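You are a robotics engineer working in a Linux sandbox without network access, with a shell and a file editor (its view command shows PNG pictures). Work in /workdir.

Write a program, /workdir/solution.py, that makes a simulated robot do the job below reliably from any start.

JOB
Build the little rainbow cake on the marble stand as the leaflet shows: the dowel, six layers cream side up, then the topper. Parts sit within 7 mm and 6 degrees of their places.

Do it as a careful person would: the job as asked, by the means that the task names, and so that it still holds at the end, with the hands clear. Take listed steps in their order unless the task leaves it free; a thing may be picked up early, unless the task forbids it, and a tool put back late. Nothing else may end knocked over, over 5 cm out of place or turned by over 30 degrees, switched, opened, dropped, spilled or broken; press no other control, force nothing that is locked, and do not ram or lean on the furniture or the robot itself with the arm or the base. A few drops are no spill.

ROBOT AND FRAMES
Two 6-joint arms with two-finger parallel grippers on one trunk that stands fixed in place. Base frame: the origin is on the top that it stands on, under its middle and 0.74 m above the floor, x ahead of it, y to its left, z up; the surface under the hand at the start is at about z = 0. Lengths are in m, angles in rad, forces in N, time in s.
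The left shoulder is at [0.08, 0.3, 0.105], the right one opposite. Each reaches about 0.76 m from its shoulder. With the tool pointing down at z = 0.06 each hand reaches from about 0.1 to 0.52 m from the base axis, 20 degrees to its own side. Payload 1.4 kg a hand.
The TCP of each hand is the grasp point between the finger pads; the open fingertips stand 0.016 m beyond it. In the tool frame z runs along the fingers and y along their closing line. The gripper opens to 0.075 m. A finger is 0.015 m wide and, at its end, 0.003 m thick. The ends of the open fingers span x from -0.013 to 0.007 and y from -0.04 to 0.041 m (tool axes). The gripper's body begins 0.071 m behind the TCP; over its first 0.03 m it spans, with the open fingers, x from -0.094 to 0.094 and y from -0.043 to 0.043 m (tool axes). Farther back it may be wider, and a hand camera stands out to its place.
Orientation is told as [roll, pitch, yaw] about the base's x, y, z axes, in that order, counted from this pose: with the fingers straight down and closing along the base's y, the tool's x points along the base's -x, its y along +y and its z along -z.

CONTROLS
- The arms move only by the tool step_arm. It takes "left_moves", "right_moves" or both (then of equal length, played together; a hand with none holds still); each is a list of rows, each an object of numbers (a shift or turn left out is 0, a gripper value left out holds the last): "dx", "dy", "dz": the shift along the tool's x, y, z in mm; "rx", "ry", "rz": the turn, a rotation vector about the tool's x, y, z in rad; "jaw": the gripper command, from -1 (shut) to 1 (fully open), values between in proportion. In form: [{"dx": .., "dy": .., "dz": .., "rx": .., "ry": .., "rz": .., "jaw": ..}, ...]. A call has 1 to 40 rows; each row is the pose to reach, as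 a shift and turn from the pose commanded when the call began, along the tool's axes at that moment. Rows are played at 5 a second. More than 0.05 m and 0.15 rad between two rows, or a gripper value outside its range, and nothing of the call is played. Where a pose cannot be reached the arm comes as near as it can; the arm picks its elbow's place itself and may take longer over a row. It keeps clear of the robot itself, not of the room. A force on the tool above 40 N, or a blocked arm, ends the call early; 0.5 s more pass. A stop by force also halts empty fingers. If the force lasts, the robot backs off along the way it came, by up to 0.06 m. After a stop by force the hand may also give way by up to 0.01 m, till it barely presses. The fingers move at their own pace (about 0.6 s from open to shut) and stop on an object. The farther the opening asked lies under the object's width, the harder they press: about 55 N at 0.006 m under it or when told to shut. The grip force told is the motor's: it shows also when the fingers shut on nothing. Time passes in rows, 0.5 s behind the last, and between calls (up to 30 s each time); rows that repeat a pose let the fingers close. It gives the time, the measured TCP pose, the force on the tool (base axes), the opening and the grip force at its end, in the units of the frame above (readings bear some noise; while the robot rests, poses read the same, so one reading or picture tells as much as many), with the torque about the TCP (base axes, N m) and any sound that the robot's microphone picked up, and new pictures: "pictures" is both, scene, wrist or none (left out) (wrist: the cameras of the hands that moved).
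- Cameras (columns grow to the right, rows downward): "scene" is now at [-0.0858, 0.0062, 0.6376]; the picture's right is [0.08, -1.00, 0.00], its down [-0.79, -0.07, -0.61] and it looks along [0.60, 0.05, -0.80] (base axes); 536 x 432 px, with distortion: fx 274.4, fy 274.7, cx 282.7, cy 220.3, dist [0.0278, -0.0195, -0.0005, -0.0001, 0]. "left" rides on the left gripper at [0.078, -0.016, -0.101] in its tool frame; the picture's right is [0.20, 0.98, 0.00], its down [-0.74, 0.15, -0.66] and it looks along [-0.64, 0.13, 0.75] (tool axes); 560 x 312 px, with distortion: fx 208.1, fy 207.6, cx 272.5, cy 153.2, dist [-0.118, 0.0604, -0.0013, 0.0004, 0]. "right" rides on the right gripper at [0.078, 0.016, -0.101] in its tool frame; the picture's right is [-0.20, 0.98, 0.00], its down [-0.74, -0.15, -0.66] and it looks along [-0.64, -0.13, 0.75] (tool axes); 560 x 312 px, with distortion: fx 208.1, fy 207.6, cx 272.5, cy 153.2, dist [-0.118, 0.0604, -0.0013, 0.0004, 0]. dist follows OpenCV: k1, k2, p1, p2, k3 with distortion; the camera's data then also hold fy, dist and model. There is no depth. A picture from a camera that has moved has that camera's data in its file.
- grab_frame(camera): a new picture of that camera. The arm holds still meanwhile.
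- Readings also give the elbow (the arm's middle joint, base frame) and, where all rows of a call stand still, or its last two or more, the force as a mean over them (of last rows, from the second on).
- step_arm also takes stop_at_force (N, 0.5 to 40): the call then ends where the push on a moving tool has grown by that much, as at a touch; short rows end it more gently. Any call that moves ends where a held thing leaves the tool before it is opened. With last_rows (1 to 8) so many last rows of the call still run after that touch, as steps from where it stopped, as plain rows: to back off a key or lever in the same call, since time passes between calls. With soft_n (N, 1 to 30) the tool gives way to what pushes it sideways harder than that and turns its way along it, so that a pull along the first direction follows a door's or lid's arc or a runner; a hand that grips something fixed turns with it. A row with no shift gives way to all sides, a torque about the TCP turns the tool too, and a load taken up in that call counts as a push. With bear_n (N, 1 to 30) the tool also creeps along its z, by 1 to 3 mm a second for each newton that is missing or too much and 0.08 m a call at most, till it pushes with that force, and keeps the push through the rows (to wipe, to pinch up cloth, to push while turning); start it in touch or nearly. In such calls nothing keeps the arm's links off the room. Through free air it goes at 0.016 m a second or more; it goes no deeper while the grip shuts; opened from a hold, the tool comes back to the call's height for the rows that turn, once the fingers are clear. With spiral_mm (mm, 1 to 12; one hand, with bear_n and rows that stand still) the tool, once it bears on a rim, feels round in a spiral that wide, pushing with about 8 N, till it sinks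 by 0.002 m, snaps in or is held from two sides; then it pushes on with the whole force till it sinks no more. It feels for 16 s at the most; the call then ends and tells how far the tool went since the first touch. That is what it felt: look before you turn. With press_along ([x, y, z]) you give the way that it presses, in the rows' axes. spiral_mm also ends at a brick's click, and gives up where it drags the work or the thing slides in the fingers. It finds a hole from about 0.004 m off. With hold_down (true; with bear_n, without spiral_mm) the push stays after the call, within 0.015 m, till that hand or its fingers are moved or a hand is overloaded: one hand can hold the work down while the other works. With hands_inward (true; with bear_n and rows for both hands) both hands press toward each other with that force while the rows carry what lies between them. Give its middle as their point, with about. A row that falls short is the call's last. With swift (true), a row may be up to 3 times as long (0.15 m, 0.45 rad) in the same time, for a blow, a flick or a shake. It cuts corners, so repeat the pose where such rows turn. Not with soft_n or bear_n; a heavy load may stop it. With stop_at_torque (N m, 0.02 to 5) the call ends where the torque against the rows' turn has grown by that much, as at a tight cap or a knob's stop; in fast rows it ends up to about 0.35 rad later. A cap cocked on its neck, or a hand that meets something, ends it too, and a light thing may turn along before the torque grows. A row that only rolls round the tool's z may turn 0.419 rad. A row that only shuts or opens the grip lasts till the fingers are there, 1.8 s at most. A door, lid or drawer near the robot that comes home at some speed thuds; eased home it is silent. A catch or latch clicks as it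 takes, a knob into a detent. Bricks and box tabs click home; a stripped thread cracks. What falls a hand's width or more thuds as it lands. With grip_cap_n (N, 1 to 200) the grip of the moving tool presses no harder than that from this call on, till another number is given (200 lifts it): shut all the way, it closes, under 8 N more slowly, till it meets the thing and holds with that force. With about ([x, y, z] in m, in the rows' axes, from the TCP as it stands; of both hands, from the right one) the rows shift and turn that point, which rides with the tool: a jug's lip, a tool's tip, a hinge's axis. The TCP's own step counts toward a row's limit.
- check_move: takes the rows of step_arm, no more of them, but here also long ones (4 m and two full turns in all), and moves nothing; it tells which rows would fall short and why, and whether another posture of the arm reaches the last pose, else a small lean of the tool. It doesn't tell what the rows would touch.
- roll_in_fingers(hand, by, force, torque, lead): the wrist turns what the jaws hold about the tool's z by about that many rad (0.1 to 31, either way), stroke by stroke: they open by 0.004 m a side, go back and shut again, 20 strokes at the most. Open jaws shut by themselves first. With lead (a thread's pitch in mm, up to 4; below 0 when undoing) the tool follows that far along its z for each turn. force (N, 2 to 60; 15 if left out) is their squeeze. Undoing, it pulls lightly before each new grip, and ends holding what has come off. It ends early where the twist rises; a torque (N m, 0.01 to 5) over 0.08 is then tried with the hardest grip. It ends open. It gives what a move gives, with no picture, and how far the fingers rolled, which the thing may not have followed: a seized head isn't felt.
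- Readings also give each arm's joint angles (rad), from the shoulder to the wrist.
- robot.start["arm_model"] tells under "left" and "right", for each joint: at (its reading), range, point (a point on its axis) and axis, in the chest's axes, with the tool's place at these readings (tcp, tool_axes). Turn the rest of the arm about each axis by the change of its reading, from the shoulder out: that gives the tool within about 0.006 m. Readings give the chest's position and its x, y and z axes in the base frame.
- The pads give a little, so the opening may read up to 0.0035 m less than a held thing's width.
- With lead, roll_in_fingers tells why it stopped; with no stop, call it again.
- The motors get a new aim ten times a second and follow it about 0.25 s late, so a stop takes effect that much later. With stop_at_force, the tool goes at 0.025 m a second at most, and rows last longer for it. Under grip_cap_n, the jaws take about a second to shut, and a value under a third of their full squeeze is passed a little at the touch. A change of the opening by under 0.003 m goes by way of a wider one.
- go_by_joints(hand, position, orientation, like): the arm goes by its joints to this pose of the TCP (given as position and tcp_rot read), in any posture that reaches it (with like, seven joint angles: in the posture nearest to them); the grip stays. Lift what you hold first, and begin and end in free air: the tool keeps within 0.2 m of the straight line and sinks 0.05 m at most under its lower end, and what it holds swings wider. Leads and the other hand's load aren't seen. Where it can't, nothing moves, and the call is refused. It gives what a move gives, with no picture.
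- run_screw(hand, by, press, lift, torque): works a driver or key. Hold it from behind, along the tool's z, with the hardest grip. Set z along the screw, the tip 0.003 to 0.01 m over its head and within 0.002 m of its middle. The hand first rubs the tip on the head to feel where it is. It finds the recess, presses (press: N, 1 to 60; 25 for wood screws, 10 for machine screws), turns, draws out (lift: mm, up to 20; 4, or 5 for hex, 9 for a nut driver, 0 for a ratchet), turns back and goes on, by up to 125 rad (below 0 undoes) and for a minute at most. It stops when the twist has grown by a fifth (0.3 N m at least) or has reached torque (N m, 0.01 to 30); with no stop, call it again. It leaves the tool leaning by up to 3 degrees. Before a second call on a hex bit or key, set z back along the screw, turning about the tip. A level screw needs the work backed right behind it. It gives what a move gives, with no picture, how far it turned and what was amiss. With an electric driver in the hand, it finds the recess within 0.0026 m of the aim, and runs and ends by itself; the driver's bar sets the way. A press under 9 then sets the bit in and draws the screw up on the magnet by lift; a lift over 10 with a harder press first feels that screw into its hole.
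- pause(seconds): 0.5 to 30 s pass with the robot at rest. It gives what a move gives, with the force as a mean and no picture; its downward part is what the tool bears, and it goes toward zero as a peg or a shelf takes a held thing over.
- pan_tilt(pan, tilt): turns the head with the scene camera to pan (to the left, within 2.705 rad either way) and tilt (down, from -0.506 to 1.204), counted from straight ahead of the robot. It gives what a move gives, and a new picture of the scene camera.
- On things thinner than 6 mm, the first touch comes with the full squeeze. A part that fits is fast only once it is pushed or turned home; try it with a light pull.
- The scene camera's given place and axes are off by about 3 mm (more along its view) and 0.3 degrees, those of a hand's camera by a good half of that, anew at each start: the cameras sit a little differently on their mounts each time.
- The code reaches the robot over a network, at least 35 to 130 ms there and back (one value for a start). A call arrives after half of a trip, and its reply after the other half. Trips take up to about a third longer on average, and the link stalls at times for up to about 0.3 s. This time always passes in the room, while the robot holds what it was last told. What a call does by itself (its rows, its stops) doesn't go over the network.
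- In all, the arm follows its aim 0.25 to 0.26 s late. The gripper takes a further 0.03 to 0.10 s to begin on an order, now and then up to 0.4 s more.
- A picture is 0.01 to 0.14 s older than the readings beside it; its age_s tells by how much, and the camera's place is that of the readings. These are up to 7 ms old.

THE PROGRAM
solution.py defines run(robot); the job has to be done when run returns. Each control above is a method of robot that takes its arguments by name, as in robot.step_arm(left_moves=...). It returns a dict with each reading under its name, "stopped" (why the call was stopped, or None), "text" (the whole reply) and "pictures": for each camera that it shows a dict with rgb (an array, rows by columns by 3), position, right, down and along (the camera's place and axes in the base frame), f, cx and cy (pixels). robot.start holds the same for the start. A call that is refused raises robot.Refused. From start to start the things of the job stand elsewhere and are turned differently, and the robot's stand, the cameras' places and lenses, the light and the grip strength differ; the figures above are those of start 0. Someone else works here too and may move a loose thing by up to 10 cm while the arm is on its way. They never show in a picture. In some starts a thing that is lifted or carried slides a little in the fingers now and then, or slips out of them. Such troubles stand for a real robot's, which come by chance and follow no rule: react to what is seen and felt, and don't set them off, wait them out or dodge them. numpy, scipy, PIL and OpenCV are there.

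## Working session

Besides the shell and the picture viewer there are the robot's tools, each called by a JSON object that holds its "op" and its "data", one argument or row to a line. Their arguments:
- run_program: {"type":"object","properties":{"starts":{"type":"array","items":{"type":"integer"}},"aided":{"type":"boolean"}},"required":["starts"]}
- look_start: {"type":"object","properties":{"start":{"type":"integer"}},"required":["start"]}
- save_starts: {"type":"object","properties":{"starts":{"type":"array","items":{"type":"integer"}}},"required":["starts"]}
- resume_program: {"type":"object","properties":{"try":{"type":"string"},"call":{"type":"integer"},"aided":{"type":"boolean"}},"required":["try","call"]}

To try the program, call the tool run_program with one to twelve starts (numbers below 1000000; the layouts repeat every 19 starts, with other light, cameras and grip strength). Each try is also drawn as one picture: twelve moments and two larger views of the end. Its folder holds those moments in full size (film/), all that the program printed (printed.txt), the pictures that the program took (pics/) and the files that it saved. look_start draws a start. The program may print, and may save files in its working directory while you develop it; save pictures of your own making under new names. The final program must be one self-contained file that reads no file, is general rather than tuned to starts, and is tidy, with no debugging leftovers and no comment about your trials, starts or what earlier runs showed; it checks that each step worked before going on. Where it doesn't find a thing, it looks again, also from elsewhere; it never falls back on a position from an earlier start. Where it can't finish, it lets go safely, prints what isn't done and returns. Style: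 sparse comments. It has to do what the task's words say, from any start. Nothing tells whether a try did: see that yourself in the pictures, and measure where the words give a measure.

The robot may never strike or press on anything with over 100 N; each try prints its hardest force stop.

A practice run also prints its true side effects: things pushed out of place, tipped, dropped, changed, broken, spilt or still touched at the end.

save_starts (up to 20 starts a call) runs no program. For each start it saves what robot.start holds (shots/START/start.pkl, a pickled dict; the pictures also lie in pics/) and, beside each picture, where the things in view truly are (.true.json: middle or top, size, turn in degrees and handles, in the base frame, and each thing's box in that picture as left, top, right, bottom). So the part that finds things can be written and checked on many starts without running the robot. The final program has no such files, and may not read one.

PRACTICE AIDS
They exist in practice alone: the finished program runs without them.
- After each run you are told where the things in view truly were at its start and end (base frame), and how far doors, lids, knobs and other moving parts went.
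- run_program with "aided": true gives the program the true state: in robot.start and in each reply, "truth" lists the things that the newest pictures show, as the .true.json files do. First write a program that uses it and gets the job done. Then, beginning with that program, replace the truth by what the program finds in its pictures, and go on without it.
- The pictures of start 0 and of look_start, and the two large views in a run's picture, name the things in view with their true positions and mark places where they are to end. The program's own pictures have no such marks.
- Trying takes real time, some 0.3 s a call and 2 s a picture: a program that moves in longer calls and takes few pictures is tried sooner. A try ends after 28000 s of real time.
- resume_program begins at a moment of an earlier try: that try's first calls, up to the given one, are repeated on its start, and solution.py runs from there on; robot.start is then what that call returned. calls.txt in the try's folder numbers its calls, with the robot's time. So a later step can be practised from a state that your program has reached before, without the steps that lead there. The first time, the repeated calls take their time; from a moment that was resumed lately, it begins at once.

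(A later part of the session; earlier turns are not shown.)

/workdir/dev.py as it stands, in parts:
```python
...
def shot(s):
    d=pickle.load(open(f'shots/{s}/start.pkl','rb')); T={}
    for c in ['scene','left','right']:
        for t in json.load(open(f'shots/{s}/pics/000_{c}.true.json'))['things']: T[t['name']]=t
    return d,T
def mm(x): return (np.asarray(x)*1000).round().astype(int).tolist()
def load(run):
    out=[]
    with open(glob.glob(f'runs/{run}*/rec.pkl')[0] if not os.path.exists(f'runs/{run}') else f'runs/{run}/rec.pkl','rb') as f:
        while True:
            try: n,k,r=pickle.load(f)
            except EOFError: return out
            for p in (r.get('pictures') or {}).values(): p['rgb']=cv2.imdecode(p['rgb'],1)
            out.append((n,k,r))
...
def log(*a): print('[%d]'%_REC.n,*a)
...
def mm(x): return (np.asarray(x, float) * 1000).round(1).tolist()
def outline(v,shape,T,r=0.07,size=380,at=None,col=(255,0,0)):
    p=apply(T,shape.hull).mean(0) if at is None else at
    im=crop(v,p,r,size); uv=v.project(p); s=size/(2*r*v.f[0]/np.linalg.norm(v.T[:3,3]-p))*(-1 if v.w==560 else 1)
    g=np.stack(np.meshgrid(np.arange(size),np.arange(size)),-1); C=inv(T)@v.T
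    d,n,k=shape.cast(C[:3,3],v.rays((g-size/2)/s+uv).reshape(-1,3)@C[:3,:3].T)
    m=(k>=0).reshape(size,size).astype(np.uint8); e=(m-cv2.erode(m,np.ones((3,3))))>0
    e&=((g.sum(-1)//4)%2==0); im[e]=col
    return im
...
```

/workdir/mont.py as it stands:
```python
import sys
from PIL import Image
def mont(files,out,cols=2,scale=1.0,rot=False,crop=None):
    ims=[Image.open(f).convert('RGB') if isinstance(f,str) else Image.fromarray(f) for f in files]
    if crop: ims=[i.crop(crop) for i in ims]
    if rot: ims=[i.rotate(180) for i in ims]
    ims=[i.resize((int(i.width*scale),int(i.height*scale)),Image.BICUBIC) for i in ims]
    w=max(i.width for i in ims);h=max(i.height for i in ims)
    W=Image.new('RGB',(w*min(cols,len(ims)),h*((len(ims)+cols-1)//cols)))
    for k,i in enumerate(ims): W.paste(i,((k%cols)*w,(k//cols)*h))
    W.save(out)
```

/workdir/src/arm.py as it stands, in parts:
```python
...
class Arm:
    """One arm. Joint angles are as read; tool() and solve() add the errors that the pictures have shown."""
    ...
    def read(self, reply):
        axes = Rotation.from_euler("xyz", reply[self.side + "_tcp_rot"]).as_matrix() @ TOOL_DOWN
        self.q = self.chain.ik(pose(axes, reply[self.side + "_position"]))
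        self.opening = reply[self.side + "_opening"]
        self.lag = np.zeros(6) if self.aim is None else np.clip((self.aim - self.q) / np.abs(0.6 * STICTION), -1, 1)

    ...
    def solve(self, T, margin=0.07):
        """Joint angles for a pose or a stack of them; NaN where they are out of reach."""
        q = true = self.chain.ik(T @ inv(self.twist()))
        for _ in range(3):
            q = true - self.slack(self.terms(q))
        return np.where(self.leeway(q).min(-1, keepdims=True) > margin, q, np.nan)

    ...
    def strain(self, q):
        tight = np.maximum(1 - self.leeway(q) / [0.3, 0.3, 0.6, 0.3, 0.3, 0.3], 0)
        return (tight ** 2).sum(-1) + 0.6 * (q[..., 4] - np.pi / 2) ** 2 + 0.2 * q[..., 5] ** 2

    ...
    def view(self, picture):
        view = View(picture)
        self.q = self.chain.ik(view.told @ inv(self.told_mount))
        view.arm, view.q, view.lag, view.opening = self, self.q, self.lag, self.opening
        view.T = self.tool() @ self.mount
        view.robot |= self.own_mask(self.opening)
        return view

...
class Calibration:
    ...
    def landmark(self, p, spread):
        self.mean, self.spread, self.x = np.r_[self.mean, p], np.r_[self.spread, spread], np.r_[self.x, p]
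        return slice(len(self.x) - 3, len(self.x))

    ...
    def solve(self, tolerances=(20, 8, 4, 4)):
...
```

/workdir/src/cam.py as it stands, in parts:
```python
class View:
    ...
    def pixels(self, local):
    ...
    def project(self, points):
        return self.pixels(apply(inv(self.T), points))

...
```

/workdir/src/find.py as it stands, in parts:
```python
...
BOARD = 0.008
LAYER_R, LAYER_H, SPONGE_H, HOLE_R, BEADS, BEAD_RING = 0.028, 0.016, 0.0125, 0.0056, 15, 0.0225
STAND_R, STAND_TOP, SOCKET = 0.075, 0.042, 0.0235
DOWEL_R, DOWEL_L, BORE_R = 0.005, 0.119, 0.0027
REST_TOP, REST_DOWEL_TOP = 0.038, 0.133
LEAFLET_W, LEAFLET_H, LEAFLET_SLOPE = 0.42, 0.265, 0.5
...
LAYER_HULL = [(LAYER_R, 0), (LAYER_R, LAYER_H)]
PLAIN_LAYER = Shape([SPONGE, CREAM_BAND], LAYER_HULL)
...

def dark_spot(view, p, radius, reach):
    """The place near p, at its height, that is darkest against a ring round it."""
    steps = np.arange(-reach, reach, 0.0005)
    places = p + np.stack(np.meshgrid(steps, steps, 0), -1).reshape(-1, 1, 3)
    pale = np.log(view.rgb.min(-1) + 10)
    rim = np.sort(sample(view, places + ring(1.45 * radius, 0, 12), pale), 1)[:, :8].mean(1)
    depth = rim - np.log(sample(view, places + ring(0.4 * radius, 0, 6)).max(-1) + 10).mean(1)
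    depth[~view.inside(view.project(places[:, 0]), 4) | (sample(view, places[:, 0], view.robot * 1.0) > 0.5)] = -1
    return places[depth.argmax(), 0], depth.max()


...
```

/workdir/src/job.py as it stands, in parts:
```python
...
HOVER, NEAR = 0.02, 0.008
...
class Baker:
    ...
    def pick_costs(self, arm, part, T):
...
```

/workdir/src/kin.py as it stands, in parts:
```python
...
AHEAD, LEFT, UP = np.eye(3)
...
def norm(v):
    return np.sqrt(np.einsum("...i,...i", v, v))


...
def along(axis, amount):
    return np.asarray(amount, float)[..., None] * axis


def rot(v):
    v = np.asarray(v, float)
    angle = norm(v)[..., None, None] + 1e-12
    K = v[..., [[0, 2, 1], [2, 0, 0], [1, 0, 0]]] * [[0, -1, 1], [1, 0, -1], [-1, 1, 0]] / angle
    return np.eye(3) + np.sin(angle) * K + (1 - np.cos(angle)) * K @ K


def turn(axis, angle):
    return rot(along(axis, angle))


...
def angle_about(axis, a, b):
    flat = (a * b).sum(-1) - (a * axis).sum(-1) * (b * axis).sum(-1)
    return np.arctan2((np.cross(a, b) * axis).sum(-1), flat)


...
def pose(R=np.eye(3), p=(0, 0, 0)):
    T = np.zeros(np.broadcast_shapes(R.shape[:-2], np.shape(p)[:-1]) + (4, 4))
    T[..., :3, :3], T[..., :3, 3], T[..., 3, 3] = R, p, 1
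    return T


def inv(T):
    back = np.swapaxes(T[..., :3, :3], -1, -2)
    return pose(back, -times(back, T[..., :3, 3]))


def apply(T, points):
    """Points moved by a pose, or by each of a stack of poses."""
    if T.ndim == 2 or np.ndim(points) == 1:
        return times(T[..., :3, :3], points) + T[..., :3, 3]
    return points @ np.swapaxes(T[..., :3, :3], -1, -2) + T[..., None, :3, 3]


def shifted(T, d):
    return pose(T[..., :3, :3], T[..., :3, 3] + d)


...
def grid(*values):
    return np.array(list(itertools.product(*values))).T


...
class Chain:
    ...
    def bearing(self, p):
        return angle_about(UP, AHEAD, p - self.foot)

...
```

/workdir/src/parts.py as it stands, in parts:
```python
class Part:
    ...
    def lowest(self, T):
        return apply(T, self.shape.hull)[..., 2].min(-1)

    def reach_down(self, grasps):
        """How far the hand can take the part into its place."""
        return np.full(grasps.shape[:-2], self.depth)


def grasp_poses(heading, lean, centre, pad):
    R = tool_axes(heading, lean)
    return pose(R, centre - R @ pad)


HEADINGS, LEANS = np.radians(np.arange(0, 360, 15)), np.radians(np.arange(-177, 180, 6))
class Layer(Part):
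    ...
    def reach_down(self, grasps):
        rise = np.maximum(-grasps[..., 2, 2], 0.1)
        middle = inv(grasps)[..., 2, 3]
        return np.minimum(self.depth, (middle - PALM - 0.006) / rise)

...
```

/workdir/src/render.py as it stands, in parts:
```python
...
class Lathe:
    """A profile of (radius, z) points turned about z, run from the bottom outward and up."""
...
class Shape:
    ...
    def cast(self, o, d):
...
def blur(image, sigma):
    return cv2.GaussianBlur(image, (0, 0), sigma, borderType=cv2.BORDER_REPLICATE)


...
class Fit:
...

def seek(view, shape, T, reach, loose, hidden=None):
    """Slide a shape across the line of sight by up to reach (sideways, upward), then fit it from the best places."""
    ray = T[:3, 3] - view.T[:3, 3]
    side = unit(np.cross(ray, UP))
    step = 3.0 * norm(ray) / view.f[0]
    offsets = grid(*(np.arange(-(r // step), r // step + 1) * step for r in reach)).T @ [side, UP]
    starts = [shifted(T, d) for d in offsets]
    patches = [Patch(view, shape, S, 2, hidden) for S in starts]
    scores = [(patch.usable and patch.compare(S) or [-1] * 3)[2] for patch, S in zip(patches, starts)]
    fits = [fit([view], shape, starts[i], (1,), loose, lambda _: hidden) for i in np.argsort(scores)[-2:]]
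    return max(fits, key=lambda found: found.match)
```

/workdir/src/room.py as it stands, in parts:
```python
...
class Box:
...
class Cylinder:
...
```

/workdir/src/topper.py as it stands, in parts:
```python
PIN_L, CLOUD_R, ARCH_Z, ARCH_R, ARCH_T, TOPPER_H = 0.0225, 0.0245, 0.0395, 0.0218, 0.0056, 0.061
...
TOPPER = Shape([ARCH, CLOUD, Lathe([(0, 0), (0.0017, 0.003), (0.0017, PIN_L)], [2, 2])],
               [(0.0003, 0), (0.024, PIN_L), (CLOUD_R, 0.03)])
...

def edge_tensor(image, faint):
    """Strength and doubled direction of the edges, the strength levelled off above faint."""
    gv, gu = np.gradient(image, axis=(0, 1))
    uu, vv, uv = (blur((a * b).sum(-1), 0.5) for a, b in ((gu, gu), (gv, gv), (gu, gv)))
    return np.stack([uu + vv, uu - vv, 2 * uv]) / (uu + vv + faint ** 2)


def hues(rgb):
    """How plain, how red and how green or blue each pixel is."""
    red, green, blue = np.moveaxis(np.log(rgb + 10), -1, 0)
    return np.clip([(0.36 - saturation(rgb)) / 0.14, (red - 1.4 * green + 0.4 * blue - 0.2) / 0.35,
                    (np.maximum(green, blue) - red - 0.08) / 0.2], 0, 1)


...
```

View /workdir/v/a.png

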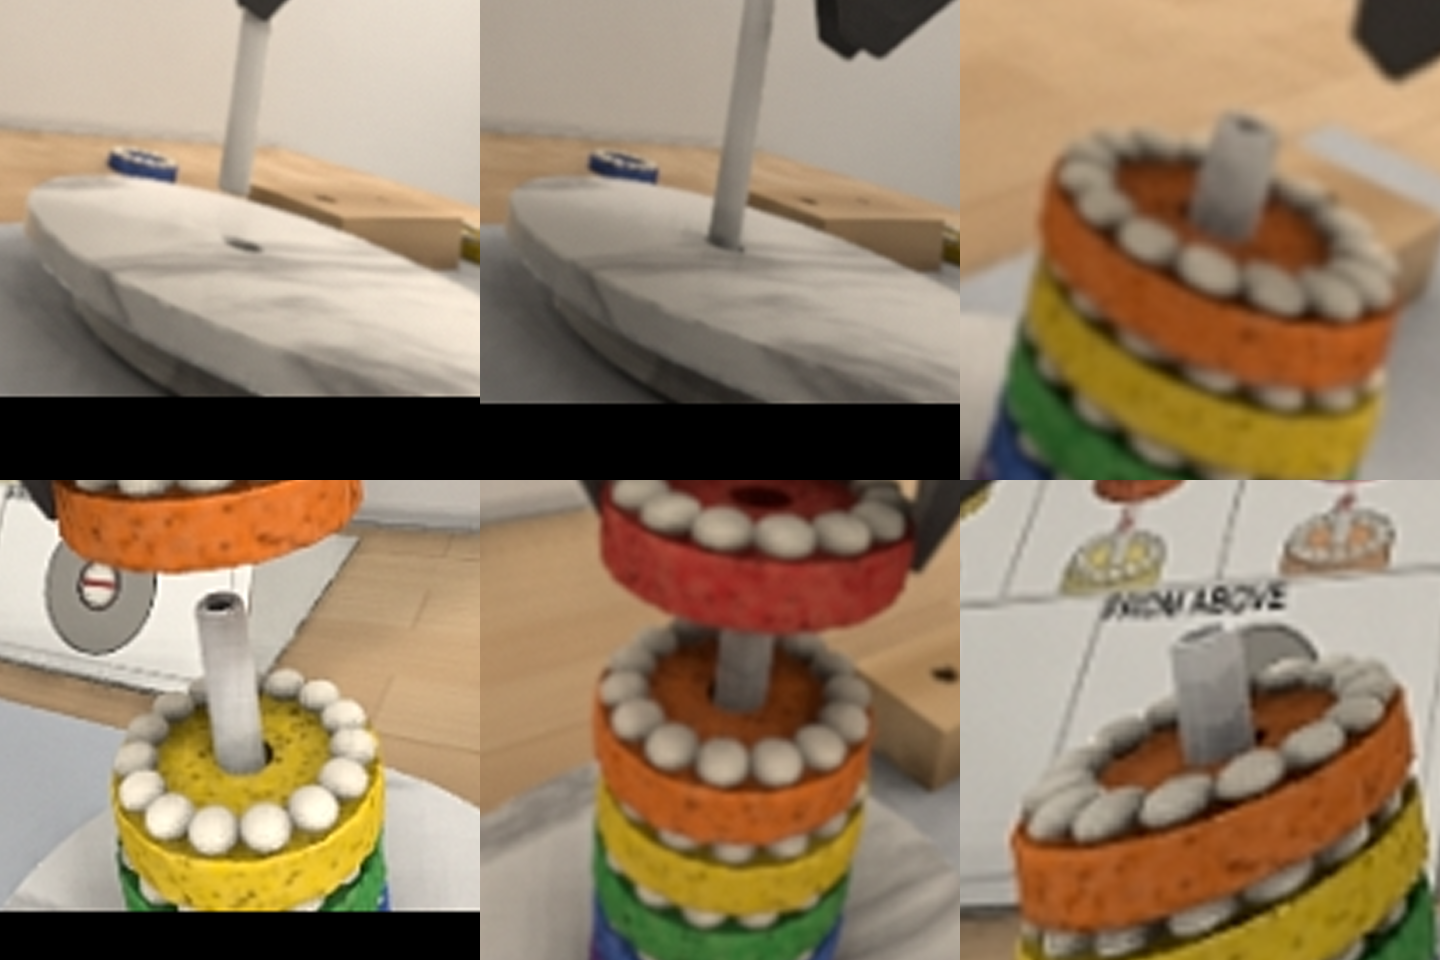

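```bash
cd /workdir && cat > ed.py <<'E'
def sub(f,a,b,n=1):
    s=open(f).read(); assert s.count(a)>=1,(f,a); open(f,'w').write(s.replace(a,b) if n==0 else s.replace(a,b,n))
def cut(f,start,end=None,new=''):
    s=open(f).read(); i=s.index(start); j=s.index(end,i+1) if end else len(s)
    open(f,'w').write(s[:i]+new+s[j:]); return s[i:j]
E
python3 - <<'E'
from ed import *
et=cut('src/topper.py','def edge_tensor','def hues')
cut('src/render.py','def seek(',None,et+'''def seek(view, shape, T, reach, hidden=False, count=3):
    """Poses across the line of sight, best first, where the shape's edges lie on the picture's."""
    hull = apply(inv(view.T) @ T, shape.hull)
    middle, uv = hull.mean(0), view.pixels(hull)
    pad = int(1.2 * reach * view.f[0] / max(middle[2], 0.08)) + 1
    low = np.maximum(uv.min(0) - 4, -pad).astype(int)
    high = np.minimum(uv.max(0) + 5, [view.w + pad, view.h + pad]).astype(int)
    if min(high - low) < 9 or hull[:, 2].min() < 0.01:
        return []
    rays = view.rays(np.stack(np.meshgrid(*map(np.arange, low, high)), -1))
    C = inv(T) @ view.T
    _, normal, paint = shape.cast(C[:3, 3], rays.reshape(-1, 3) @ C[:3, :3].T)
    drawing = np.c_[0.3 * normal, paint[:, None] == np.unique(paint)].reshape(rays.shape[:2] + (-1,))
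    drawn = edge_tensor(blur(drawing.astype(np.float32), 0.9), 0.15)[1:]
    free = ~(view.robot | hidden)
    shown = np.vstack([edge_tensor(np.log(blur(view.rgb, 0.6) + 25), 0.04)[1:] * free, [free]]).astype(np.float32)
    shown = np.pad(shown, ((0, 0), (2 * pad,) * 2, (2 * pad,) * 2))[:, low[1] + pad:high[1] + 3 * pad, low[0] + pad:high[0] + 3 * pad]
    score = sum(cv2.matchTemplate(a, b, cv2.TM_CCORR) for a, b in zip(shown, [*drawn, -0.25 * (drawn ** 2).sum(0)]))
    peaks = np.argwhere(score == ndimage.maximum_filter(score, 7))
    peaks = peaks[np.argsort(-score[tuple(peaks.T)])[:count]]
    moved = view.rays(view.pixels(middle) + peaks[:, ::-1] - pad) * norm(middle) - middle
    return [Fit(shifted(T, view.T[:3, :3] @ d), match=score[tuple(peak)] / ((drawn ** 2).sum() + 1)) for d, peak in zip(moved, peaks)]
''')
sub('src/find.py','def dark_spot(','''def pole(low, high):
    return Lathe([(DOWEL_R, low), (DOWEL_R, high), (BORE_R, high), (0, high)], [4, 4, 5])


STAND = Shape([Lathe([(STAND_R, -0.012), (STAND_R, 0), (HOLE_R, 0), (0, 0)], [0, 0, 1])], [(STAND_R, -0.012), (STAND_R, 0)])
SPIKED_STAND = Shape([*STAND.parts, pole(0, POLE)], [(STAND_R, -0.012), (STAND_R, 0), (DOWEL_R, POLE)])


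def dark_spot(''')
sub('src/find.py','REST_TOP, REST_DOWEL_TOP','POLE = DOWEL_L - SOCKET\nREST_TOP, REST_DOWEL_TOP')
sub('src/find.py','0.0125, 0.0056, 15','0.0125, 0.006, 15')
E
cat > t20.py <<'E'
from dev import *
R=load('012_start8'); rng=np.random.default_rng(0)
arms={s:Arm(s,R[0][2]) for s in ('left','right')}
import types
m=sys.modules['sol']=types.ModuleType('sol'); m.__dict__.update(globals())
b,_=pickle.load(open(sorted(glob.glob('runs/012_start8/state_29*'))[0],'rb'))
arms={a.side:a for a in b.arms}
def getview(n):
    c,p=list(R[n][2]['pictures'].items())[0]; a=arms[c]
    k=n
    while c+'_opening' not in R[k][2]: k-=1
    a.aim=None; a.read(R[k][2]); return a.view(p)
if __name__=='__main__':
  ims=[]
  for n,k in [(21,-1),(22,-1),(34,0),(43,0),(44,0),(68,1),(69,1),(95,2),(96,2),(111,3),(112,3),(134,4),(135,4),(153,5),(154,5),(166,5)]:
    v=getview(n); base=np.array([.394,-.048,.042]); out=[]
    for trial in range(4):
        d=rng.normal(0,.009,3)*[1,1,.6]; t=time.time()
        if k<=0: sh=STAND if k<0 else SPIKED_STAND; T=pose(p=base+d)
        else: sh=Shape([*PLAIN_LAYER.parts,pole(0,POLE-(k-1)*LAYER_H)],LAYER_HULL+[(DOWEL_R,POLE-(k-1)*LAYER_H)]); T=pose(p=base+d+(k-1)*LAYER_H*UP)
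        f=seek(v,sh,T,0.03); out.append((v.project(f[0].p).round().astype(int).tolist(),[round(float(x.match),2) for x in f[:2]]))
    print(n,k,out,round(time.time()-t,2))
    ims.append(outline(v,sh,f[0].T,.09 if k<=0 else .06,300))
  mont(ims,'v/a.png',6)
E
python3 t20.py
```

```text
21 -1 [([257, 26], [0.31, -0.03]), ([258, 25], [0.3, -0.0]), ([260, 35], [0.05, 0.01]), ([257, 19], [0.11, 0.04])] 0.03
22 -1 [([140, 47], [0.29, 0.19]), ([148, 54], [0.34, 0.25]), ([148, 55], [0.36, 0.16]), ([153, 58], [0.31, 0.26])] 0.02
34 0 [([149, 58], [0.42, 0.23]), ([149, 58], [0.34, 0.19]), ([149, 58], [0.31, 0.17]), ([149, 58], [0.45, 0.27])] 0.03
43 0 [([285, 15], [0.17, -0.02]), ([284, 25], [0.08, -0.03]), ([284, 20], [0.12, -0.06]), ([285, 11], [0.08, -0.05])] 0.04
44 0 [([379, 36], [0.1, 0.0]), ([379, 30], [0.22, -0.14]), ([379, 31], [0.21, -0.06]), ([379, 32], [0.21, -0.15])] 0.02
68 1 [([257, 3], [0.11, 0.05]), ([258, 6], [0.15, 0.06]), ([257, 2], [0.11, 0.08]), ([257, 0], [0.07, 0.02])] 0.03
69 1 [([164, 36], [0.46, 0.03]), ([164, 38], [0.38, 0.0]), ([164, 37], [0.45, 0.13]), ([164, 38], [0.44, 0.11])] 0.02
95 2 [([284, 26], [0.15, 0.11]), ([284, 19], [0.2, 0.06]), ([283, 27], [0.15, 0.1]), ([283, 23], [0.19, 0.1])] 0.02
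96 2 [([385, 55], [0.3, 0.18]), ([385, 56], [0.18, 0.16]), ([385, 55], [0.26, 0.17]), ([385, 55], [0.21, 0.17])] 0.02
111 3 [([263, 31], [0.13, 0.1]), ([263, 25], [0.36, 0.13]), ([262, 24], [0.31, 0.11]), ([262, 23], [0.26, 0.1])] 0.02
112 3 [([161, 33], [0.43, 0.15]), ([160, 34], [0.22, 0.04]), ([161, 33], [0.22, 0.04]), ([160, 34], [0.27, 0.07])] 0.02
134 4 [([260, 29], [0.33, 0.11]), ([259, 27], [0.26, 0.16]), ([260, 33], [0.15, 0.13]), ([260, 31], [0.4, 0.11])] 0.02
135 4 [([155, 49], [0.5, 0.15]), ([155, 49], [0.49, 0.17]), ([156, 50], [0.45, 0.15]), ([155, 50], [0.43, 0.15])] 0.02
153 5 [([279, 68], [0.38, 0.21]), ([280, 61], [0.19, 0.1]), ([279, 66], [0.33, 0.13]), ([279, 69], [0.35, 0.21])] 0.02
154 5 [([401, 27], [0.3, 0.15]), ([401, 27], [0.51, 0.15]), ([402, 27], [0.5, 0.19]), ([402, 26], [0.43, 0.17])] 0.02
166 5 [([399, 29], [0.45, 0.2]), ([399, 30], [0.44, 0.21]), ([399, 31], [0.33, 0.2]), ([399, 28], [0.38, 0.25])] 0.02
```

View /workdir/v/a.png

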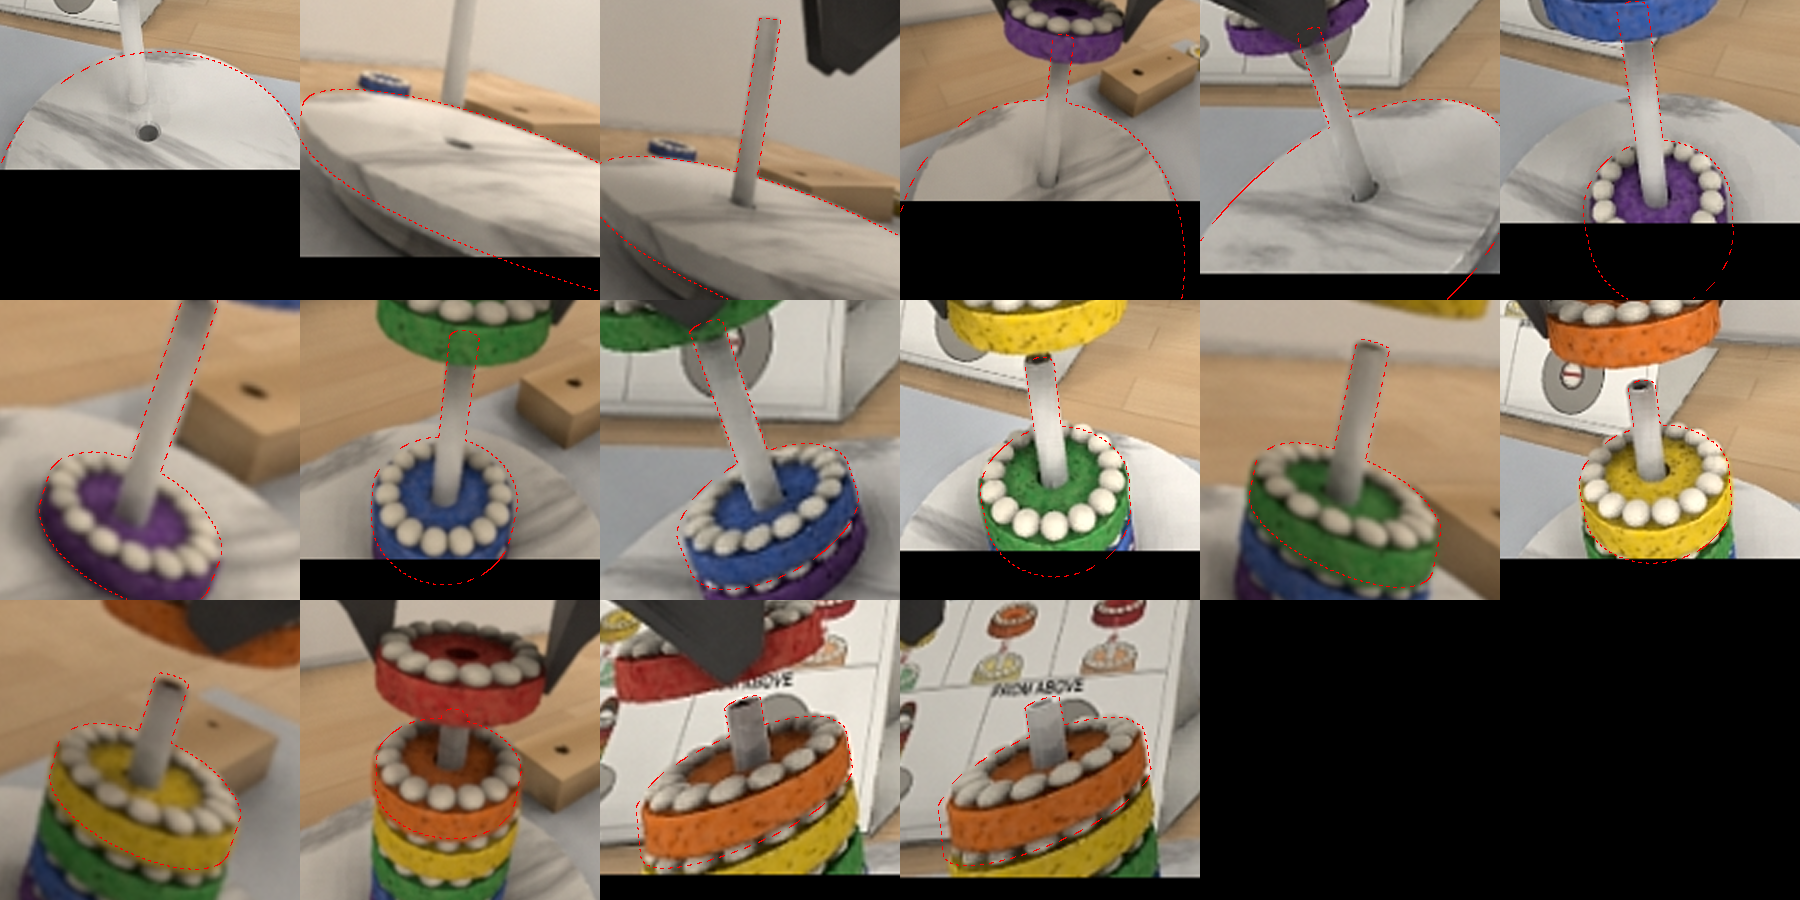

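```bash
cd /workdir && cat >> src/parts.py <<'E'


class Topper(Part):
    shape, radius, height, depth = TOPPER, CLOUD_R, TOPPER_H, PIN_L
    heading, lean, level, widths = np.hstack([grid([0, np.pi], LEANS[(LEANS > -0.8) & (LEANS < 1.6)], [0.052], [ARCH_T]),
                                              grid(HEADINGS, LEANS, [0.0275], [2 * CLOUD_R])])
    grasps = grasp_poses(heading, lean, along(UP, level), [0, 0, 0.008])
    costs = np.minimum((lean - 0.62) ** 2, 1) + (widths > ARCH_T) * 0.6
E
cat > t21.py <<'E'
from dev import *
tops=pickle.load(open('top_scene.pkl','rb'))
class Fake:
    def __init__(s,d): s.start=d
def setup(s):
    d,T=shot(s); b=Baker(Fake(d)); th=b.room.things
    def P(n,z=None):
        t=T[n]; return pose(turn(UP,np.radians(t['yaw'])),t['centre'])
    st=np.array(T['marble cake stand']['centre'])*[1,1,0]
    th['stand']=Cylinder(pose(p=st),STAND_R,STAND_TOP); th['cake']=Cylinder(pose(p=st),LAYER_R,.138)
    for n,k in (('dowel rest','rest'),('grey backdrop board','board')):
        if n in T: th[k]=Box(P(n),np.array(T[n]['size'])/2)
    for n in ('pink','brown'):
        if n+' sponge layer' in T: th[n]=Cylinder(pose(p=np.array(T[n+' sponge layer']['centre'])-.008*UP),LAYER_R,LAYER_H)
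    c=np.array(T['rainbow cake leaflet']['centre']); sl=np.arctan(LEAFLET_SLOPE)
    th['leaflet']=Box(pose(rot([0,sl,0]),c),[.004,.21,.148])
    b.target=b.calibration.landmark(st+.1375*UP,[.003]*3)
    return b,T
def seats(self, arm, part, grasps, width):
        target = self.calibration.x[self.target]
        aside = np.linspace(-2.4, 2.4, 25)[:, None]
        yaws = arm.chain.bearing(target) + aside - angle_about(UP, LEFT, grasps[:, :3, 1])
        tools, down = pose(turn(UP, yaws), target) @ grasps, part.reach_down(grasps)
        q = arm.solve(np.array([shifted(tools, (HOVER + 0.01) * UP), shifted(tools, along(-UP, down))]))
        costs = np.nan_to_num(arm.strain(q).max(0), nan=np.inf, posinf=np.inf) + .5*aside ** 2
        best = costs.argmin(0), np.arange(len(grasps))
        al=np.where(np.abs(np.sin(yaws))<.11,costs,np.inf)
        return costs[best], al.min(0), aside[best[0],0]
if __name__=='__main__':
  for s in range(19):
    if s in (0,11): continue
    b,T=setup(s); p=Topper('topper'); p.T=tops[s]
    lo=T['rainbow topper']['foot_top_z'][0]; p.T=shifted(p.T,(lo-p.lowest(p.T))*UP)
    line_=f"{s} {mm(p.T[:2,3])} tilt {T['rainbow topper']['tilt']} z {lo} to {round(np.degrees(np.arctan2(p.T[1,2],p.T[0,2])))} stand {mm(b.calibration.x[b.target][:2])}"
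    for arm in b.arms:
        c=b.pick_costs(arm,p,p.T)+p.costs; sc,al,aside=seats(b,arm,p,p.grasps,0)
        for w in (ARCH_T,2*CLOUD_R):
            t=np.where(p.widths==w,c+sc,np.inf); i=t.argmin()
            line_+=f" | {arm.side[0]} {'arch' if w<.01 else 'rim'} "+(f"{t[i]:.1f}/{np.where(p.widths==w,c+al,np.inf).min():.1f} l{np.degrees(p.lean[i]):.0f} a{aside[i]:.1f}" if np.isfinite(t[i]) else f"-(pick {np.where(p.widths==w,c,np.inf).min():.1f})")
    print(line_)
  print([ (T['grey backdrop board']['size'],T['grey backdrop board']['centre'][:2],T['grey backdrop board']['yaw']) for T in [shot(s)[1] for s in range(19)]])
E
python3 t21.py
```

```text
1 [478.2, 18.7] tilt 0 z 0.008 to 0 stand [341.0, 70.0] | l arch -(pick inf) | l rim 0.7/0.9 l27 a0.0 | r arch 0.0/1.3 l33 a0.0 | r rim 0.6/0.9 l33 a0.0
2 [390.4, -149.4] tilt 0 z 0.008 to 0 stand [341.0, 20.0] | l arch -(pick inf) | l rim 0.8/0.9 l39 a0.0 | r arch 0.1/0.7 l33 a0.0 | r rim 0.6/3.3 l33 a0.0
3 [317.3, -185.3] tilt 0 z 0.008 to 0 stand [196.0, -10.0] | l arch 0.3/inf l27 a0.0 | l rim 0.7/1.1 l27 a0.0 | r arch 0.9/inf l27 a0.0 | r rim 0.7/0.7 l21 a0.0
4 [534.8, -153.5] tilt 44 z -0.021 to -100 stand [361.0, -33.0] | l arch -(pick inf) | l rim -(pick inf) | r arch -(pick 1.1) | r rim -(pick inf)
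5 [451.1, -333.6] tilt 0 z 0.008 to 0 stand [325.0, -34.0] | l arch -(pick inf) | l rim -(pick inf) | r arch 0.5/1.3 l27 a0.0 | r rim 0.8/0.8 l27 a0.0
6 [506.4, -92.1] tilt 44 z -0.021 to 20 stand [263.0, 92.0] | l arch -(pick inf) | l rim -(pick inf) | r arch -(pick inf) | r rim 4.7/6.3 l57 a0.0
7 [391.5, -91.4] tilt 0 z 0.008 to 0 stand [336.0, 55.0] | l arch -(pick inf) | l rim 0.7/1.9 l27 a0.0 | r arch -(pick 1.1) | r rim 0.8/0.8 l27 a0.0
8 [311.5, -206.7] tilt 0 z 0.008 to 0 stand [395.0, -53.0] | l arch 0.0/0.8 l39 a0.0 | l rim 0.6/1.0 l33 a0.0 | r arch 0.9/1.3 l27 a0.0 | r rim 0.7/0.8 l27 a0.0
9 [529.5, -112.7] tilt 44 z -0.021 to 40 stand [284.0, -48.0] | l arch -(pick inf) | l rim -(pick inf) | r arch -(pick inf) | r rim 1.4/2.0 l63 a0.0
10 [498.7, -106.3] tilt 44 z -0.021 to -60 stand [187.0, -119.0] | l arch -(pick inf) | l rim -(pick inf) | r arch -(pick inf) | r rim -(pick inf)
12 [495.9, -224.7] tilt 44 z -0.021 to 120 stand [369.0, -33.0] | l arch -(pick 2.6) | l rim -(pick inf) | r arch -(pick 3.0) | r rim 9.8/inf l-27 a2.2
13 [312.5, -173.1] tilt 0 z 0.008 to 0 stand [351.0, -38.0] | l arch -(pick inf) | l rim 0.6/0.8 l27 a0.0 | r arch 0.0/0.9 l27 a0.0 | r rim 0.7/0.8 l27 a0.0
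14 [514.4, -207.2] tilt 123 z -0.022 to 0 stand [246.0, -50.0] | l arch -(pick inf) | l rim -(pick inf) | r arch -(pick inf) | r rim -(pick 1.6)
15 [451.2, -287.7] tilt 44 z -0.013 to -80 stand [406.0, -59.0] | l arch -(pick inf) | l rim -(pick inf) | r arch -(pick inf) | r rim 5.0/5.0 l45 a0.0
16 [543.0, -159.6] tilt 44 z -0.021 to -20 stand [341.0, -130.0] | l arch -(pick inf) | l rim -(pick inf) | r arch -(pick inf) | r rim 0.9/2.5 l57 a0.0
17 [503.9, -128.4] tilt 28 z -0.014 to -180 stand [361.0, -51.0] | l arch -(pick inf) | l rim -(pick inf) | r arch 0.9/1.4 l27 a0.0 | r rim -(pick 4.7)
18 [201.3, -211.4] tilt 0 z 0.008 to 0 stand [353.0, -23.0] | l arch -(pick inf) | l rim 0.6/0.8 l33 a0.0 | r arch 0.4/1.3 l27 a0.0 | r rim 1.2/1.2 l27 a0.0
[([0.74, 0.32, 0.008], [0.338, 0.063], -91.0), ([0.74, 0.32, 0.008], [0.341, 0.07], -90.0), ([0.74, 0.32, 0.008], [0.341, 0.02], -90.0), ([0.74, 0.32, 0.008], [0.291, -0.03], -90.0), ([0.74, 0.32, 0.008], [0.341, -0.03], -90.0), ([0.74, 0.32, 0.008], [0.325, -0.034], -91.0), ([0.74, 0.32, 0.008], [0.341, 0.07], -90.0), ([0.74, 0.32, 0.008], [0.336, 0.055], -89.0), ([0.74, 0.32, 0.008], [0.338, -0.036], -89.0), ([0.74, 0.32, 0.008], [0.333, -0.071], -91.0), ([0.74, 0.32, 0.008], [0.341, 0.02], -90.0), ([0.74, 0.32, 0.008], [0.289, -0.045], -90.0), ([0.74, 0.32, 0.008], [0.291, -0.03], -90.0), ([0.74, 0.32, 0.008], [0.291, -0.03], -90.0), ([0.74, 0.32, 0.008], [0.329, -0.032], -89.0), ([0.74, 0.32, 0.008], [0.341, -0.03], -90.0), ([0.74, 0.32, 0.008], [0.341, -0.13], -90.0), ([0.74, 0.32, 0.008], [0.332, -0.045], -90.0), ([0.74, 0.32, 0.008], [0.341, -0.03], -90.0)]
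```

```bash
cd /workdir && sed -i "s/lo=T\['rainbow topper'\]\['foot_top_z'\]\[0\];/lo=0.008*(T['rainbow topper']['foot_top_z'][0]>-.0135);/; /^  print(\[ (T/d" t21.py && python3 t21.py | grep -v "tilt 0"; python3 - <<'E'
import json
for s in (0,11):
    print([t for t in json.load(open(f'/workdir/shots/{s}/pics/000_scene.true.json'))['things'] if t['name'] in('rainbow topper','dowel rest')])
E
```

```text
4 [534.8, -153.5] tilt 44 z 0.0 to -100 stand [361.0, -33.0] | l arch -(pick inf) | l rim -(pick inf) | r arch -(pick 0.6) | r rim 8.8/8.8 l-27 a-2.2
6 [506.4, -92.1] tilt 44 z 0.0 to 20 stand [263.0, 92.0] | l arch -(pick inf) | l rim -(pick 2.4) | r arch -(pick inf) | r rim 1.3/2.2 l63 a0.0
9 [529.5, -112.7] tilt 44 z 0.0 to 40 stand [284.0, -48.0] | l arch -(pick inf) | l rim -(pick inf) | r arch -(pick inf) | r rim 1.1/1.3 l63 a0.0
10 [498.7, -106.3] tilt 44 z 0.0 to -60 stand [187.0, -119.0] | l arch -(pick inf) | l rim -(pick inf) | r arch 4.1/inf l27 a0.0 | r rim -(pick inf)
12 [495.9, -224.7] tilt 44 z 0.0 to 120 stand [369.0, -33.0] | l arch -(pick 1.2) | l rim -(pick inf) | r arch -(pick 1.4) | r rim 3.9/4.7 l51 a0.0
14 [514.4, -207.2] tilt 123 z 0.0 to 0 stand [246.0, -50.0] | l arch -(pick inf) | l rim -(pick inf) | r arch -(pick inf) | r rim -(pick 1.6)
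15 [451.2, -287.7] tilt 44 z 0.008 to -80 stand [406.0, -59.0] | l arch -(pick inf) | l rim -(pick inf) | r arch -(pick inf) | r rim 1.1/1.1 l45 a0.0
16 [543.0, -159.6] tilt 44 z 0.0 to -20 stand [341.0, -130.0] | l arch -(pick inf) | l rim -(pick inf) | r arch -(pick inf) | r rim 1.0/2.6 l57 a0.0
17 [503.9, -128.4] tilt 28 z 0.0 to -180 stand [361.0, -51.0] | l arch 3.5/4.2 l33 a0.0 | l rim -(pick inf) | r arch 0.5/0.8 l33 a0.0 | r rim 9.0/inf l-21 a2.2
[{'name': 'rainbow topper', 'centre': [0.521, 0.034, 0.023], 'size': [0.05, 0.05, 0.061], 'yaw': 151.0, 'tilt': 44, 'foot_top_z': [-0.021, 0.066], 'box': [284, 177, 301, 194]}, {'name': 'dowel rest', 'centre': [0.445, -0.139, 0.023], 'size': [0.12, 0.05, 0.03], 'yaw': -91.0, 'tilt': 0, 'foot_top_z': [0.008, 0.038], 'box': [328, 196, 372, 219]}]
[{'name': 'rainbow topper', 'centre': [0.495, -0.288, 0.02], 'size': [0.05, 0.05, 0.061], 'yaw': -39.0, 'tilt': 125, 'foot_top_z': [-0.021, 0.061], 'box': [346, 175, 362, 189]}, {'name': 'dowel rest', 'centre': [0.4, -0.245, 0.023], 'size': [0.12, 0.05, 0.03], 'yaw': -90.0, 'tilt': 0, 'foot_top_z': [0.008, 0.038], 'box': [328, 193, 369, 212]}]
```

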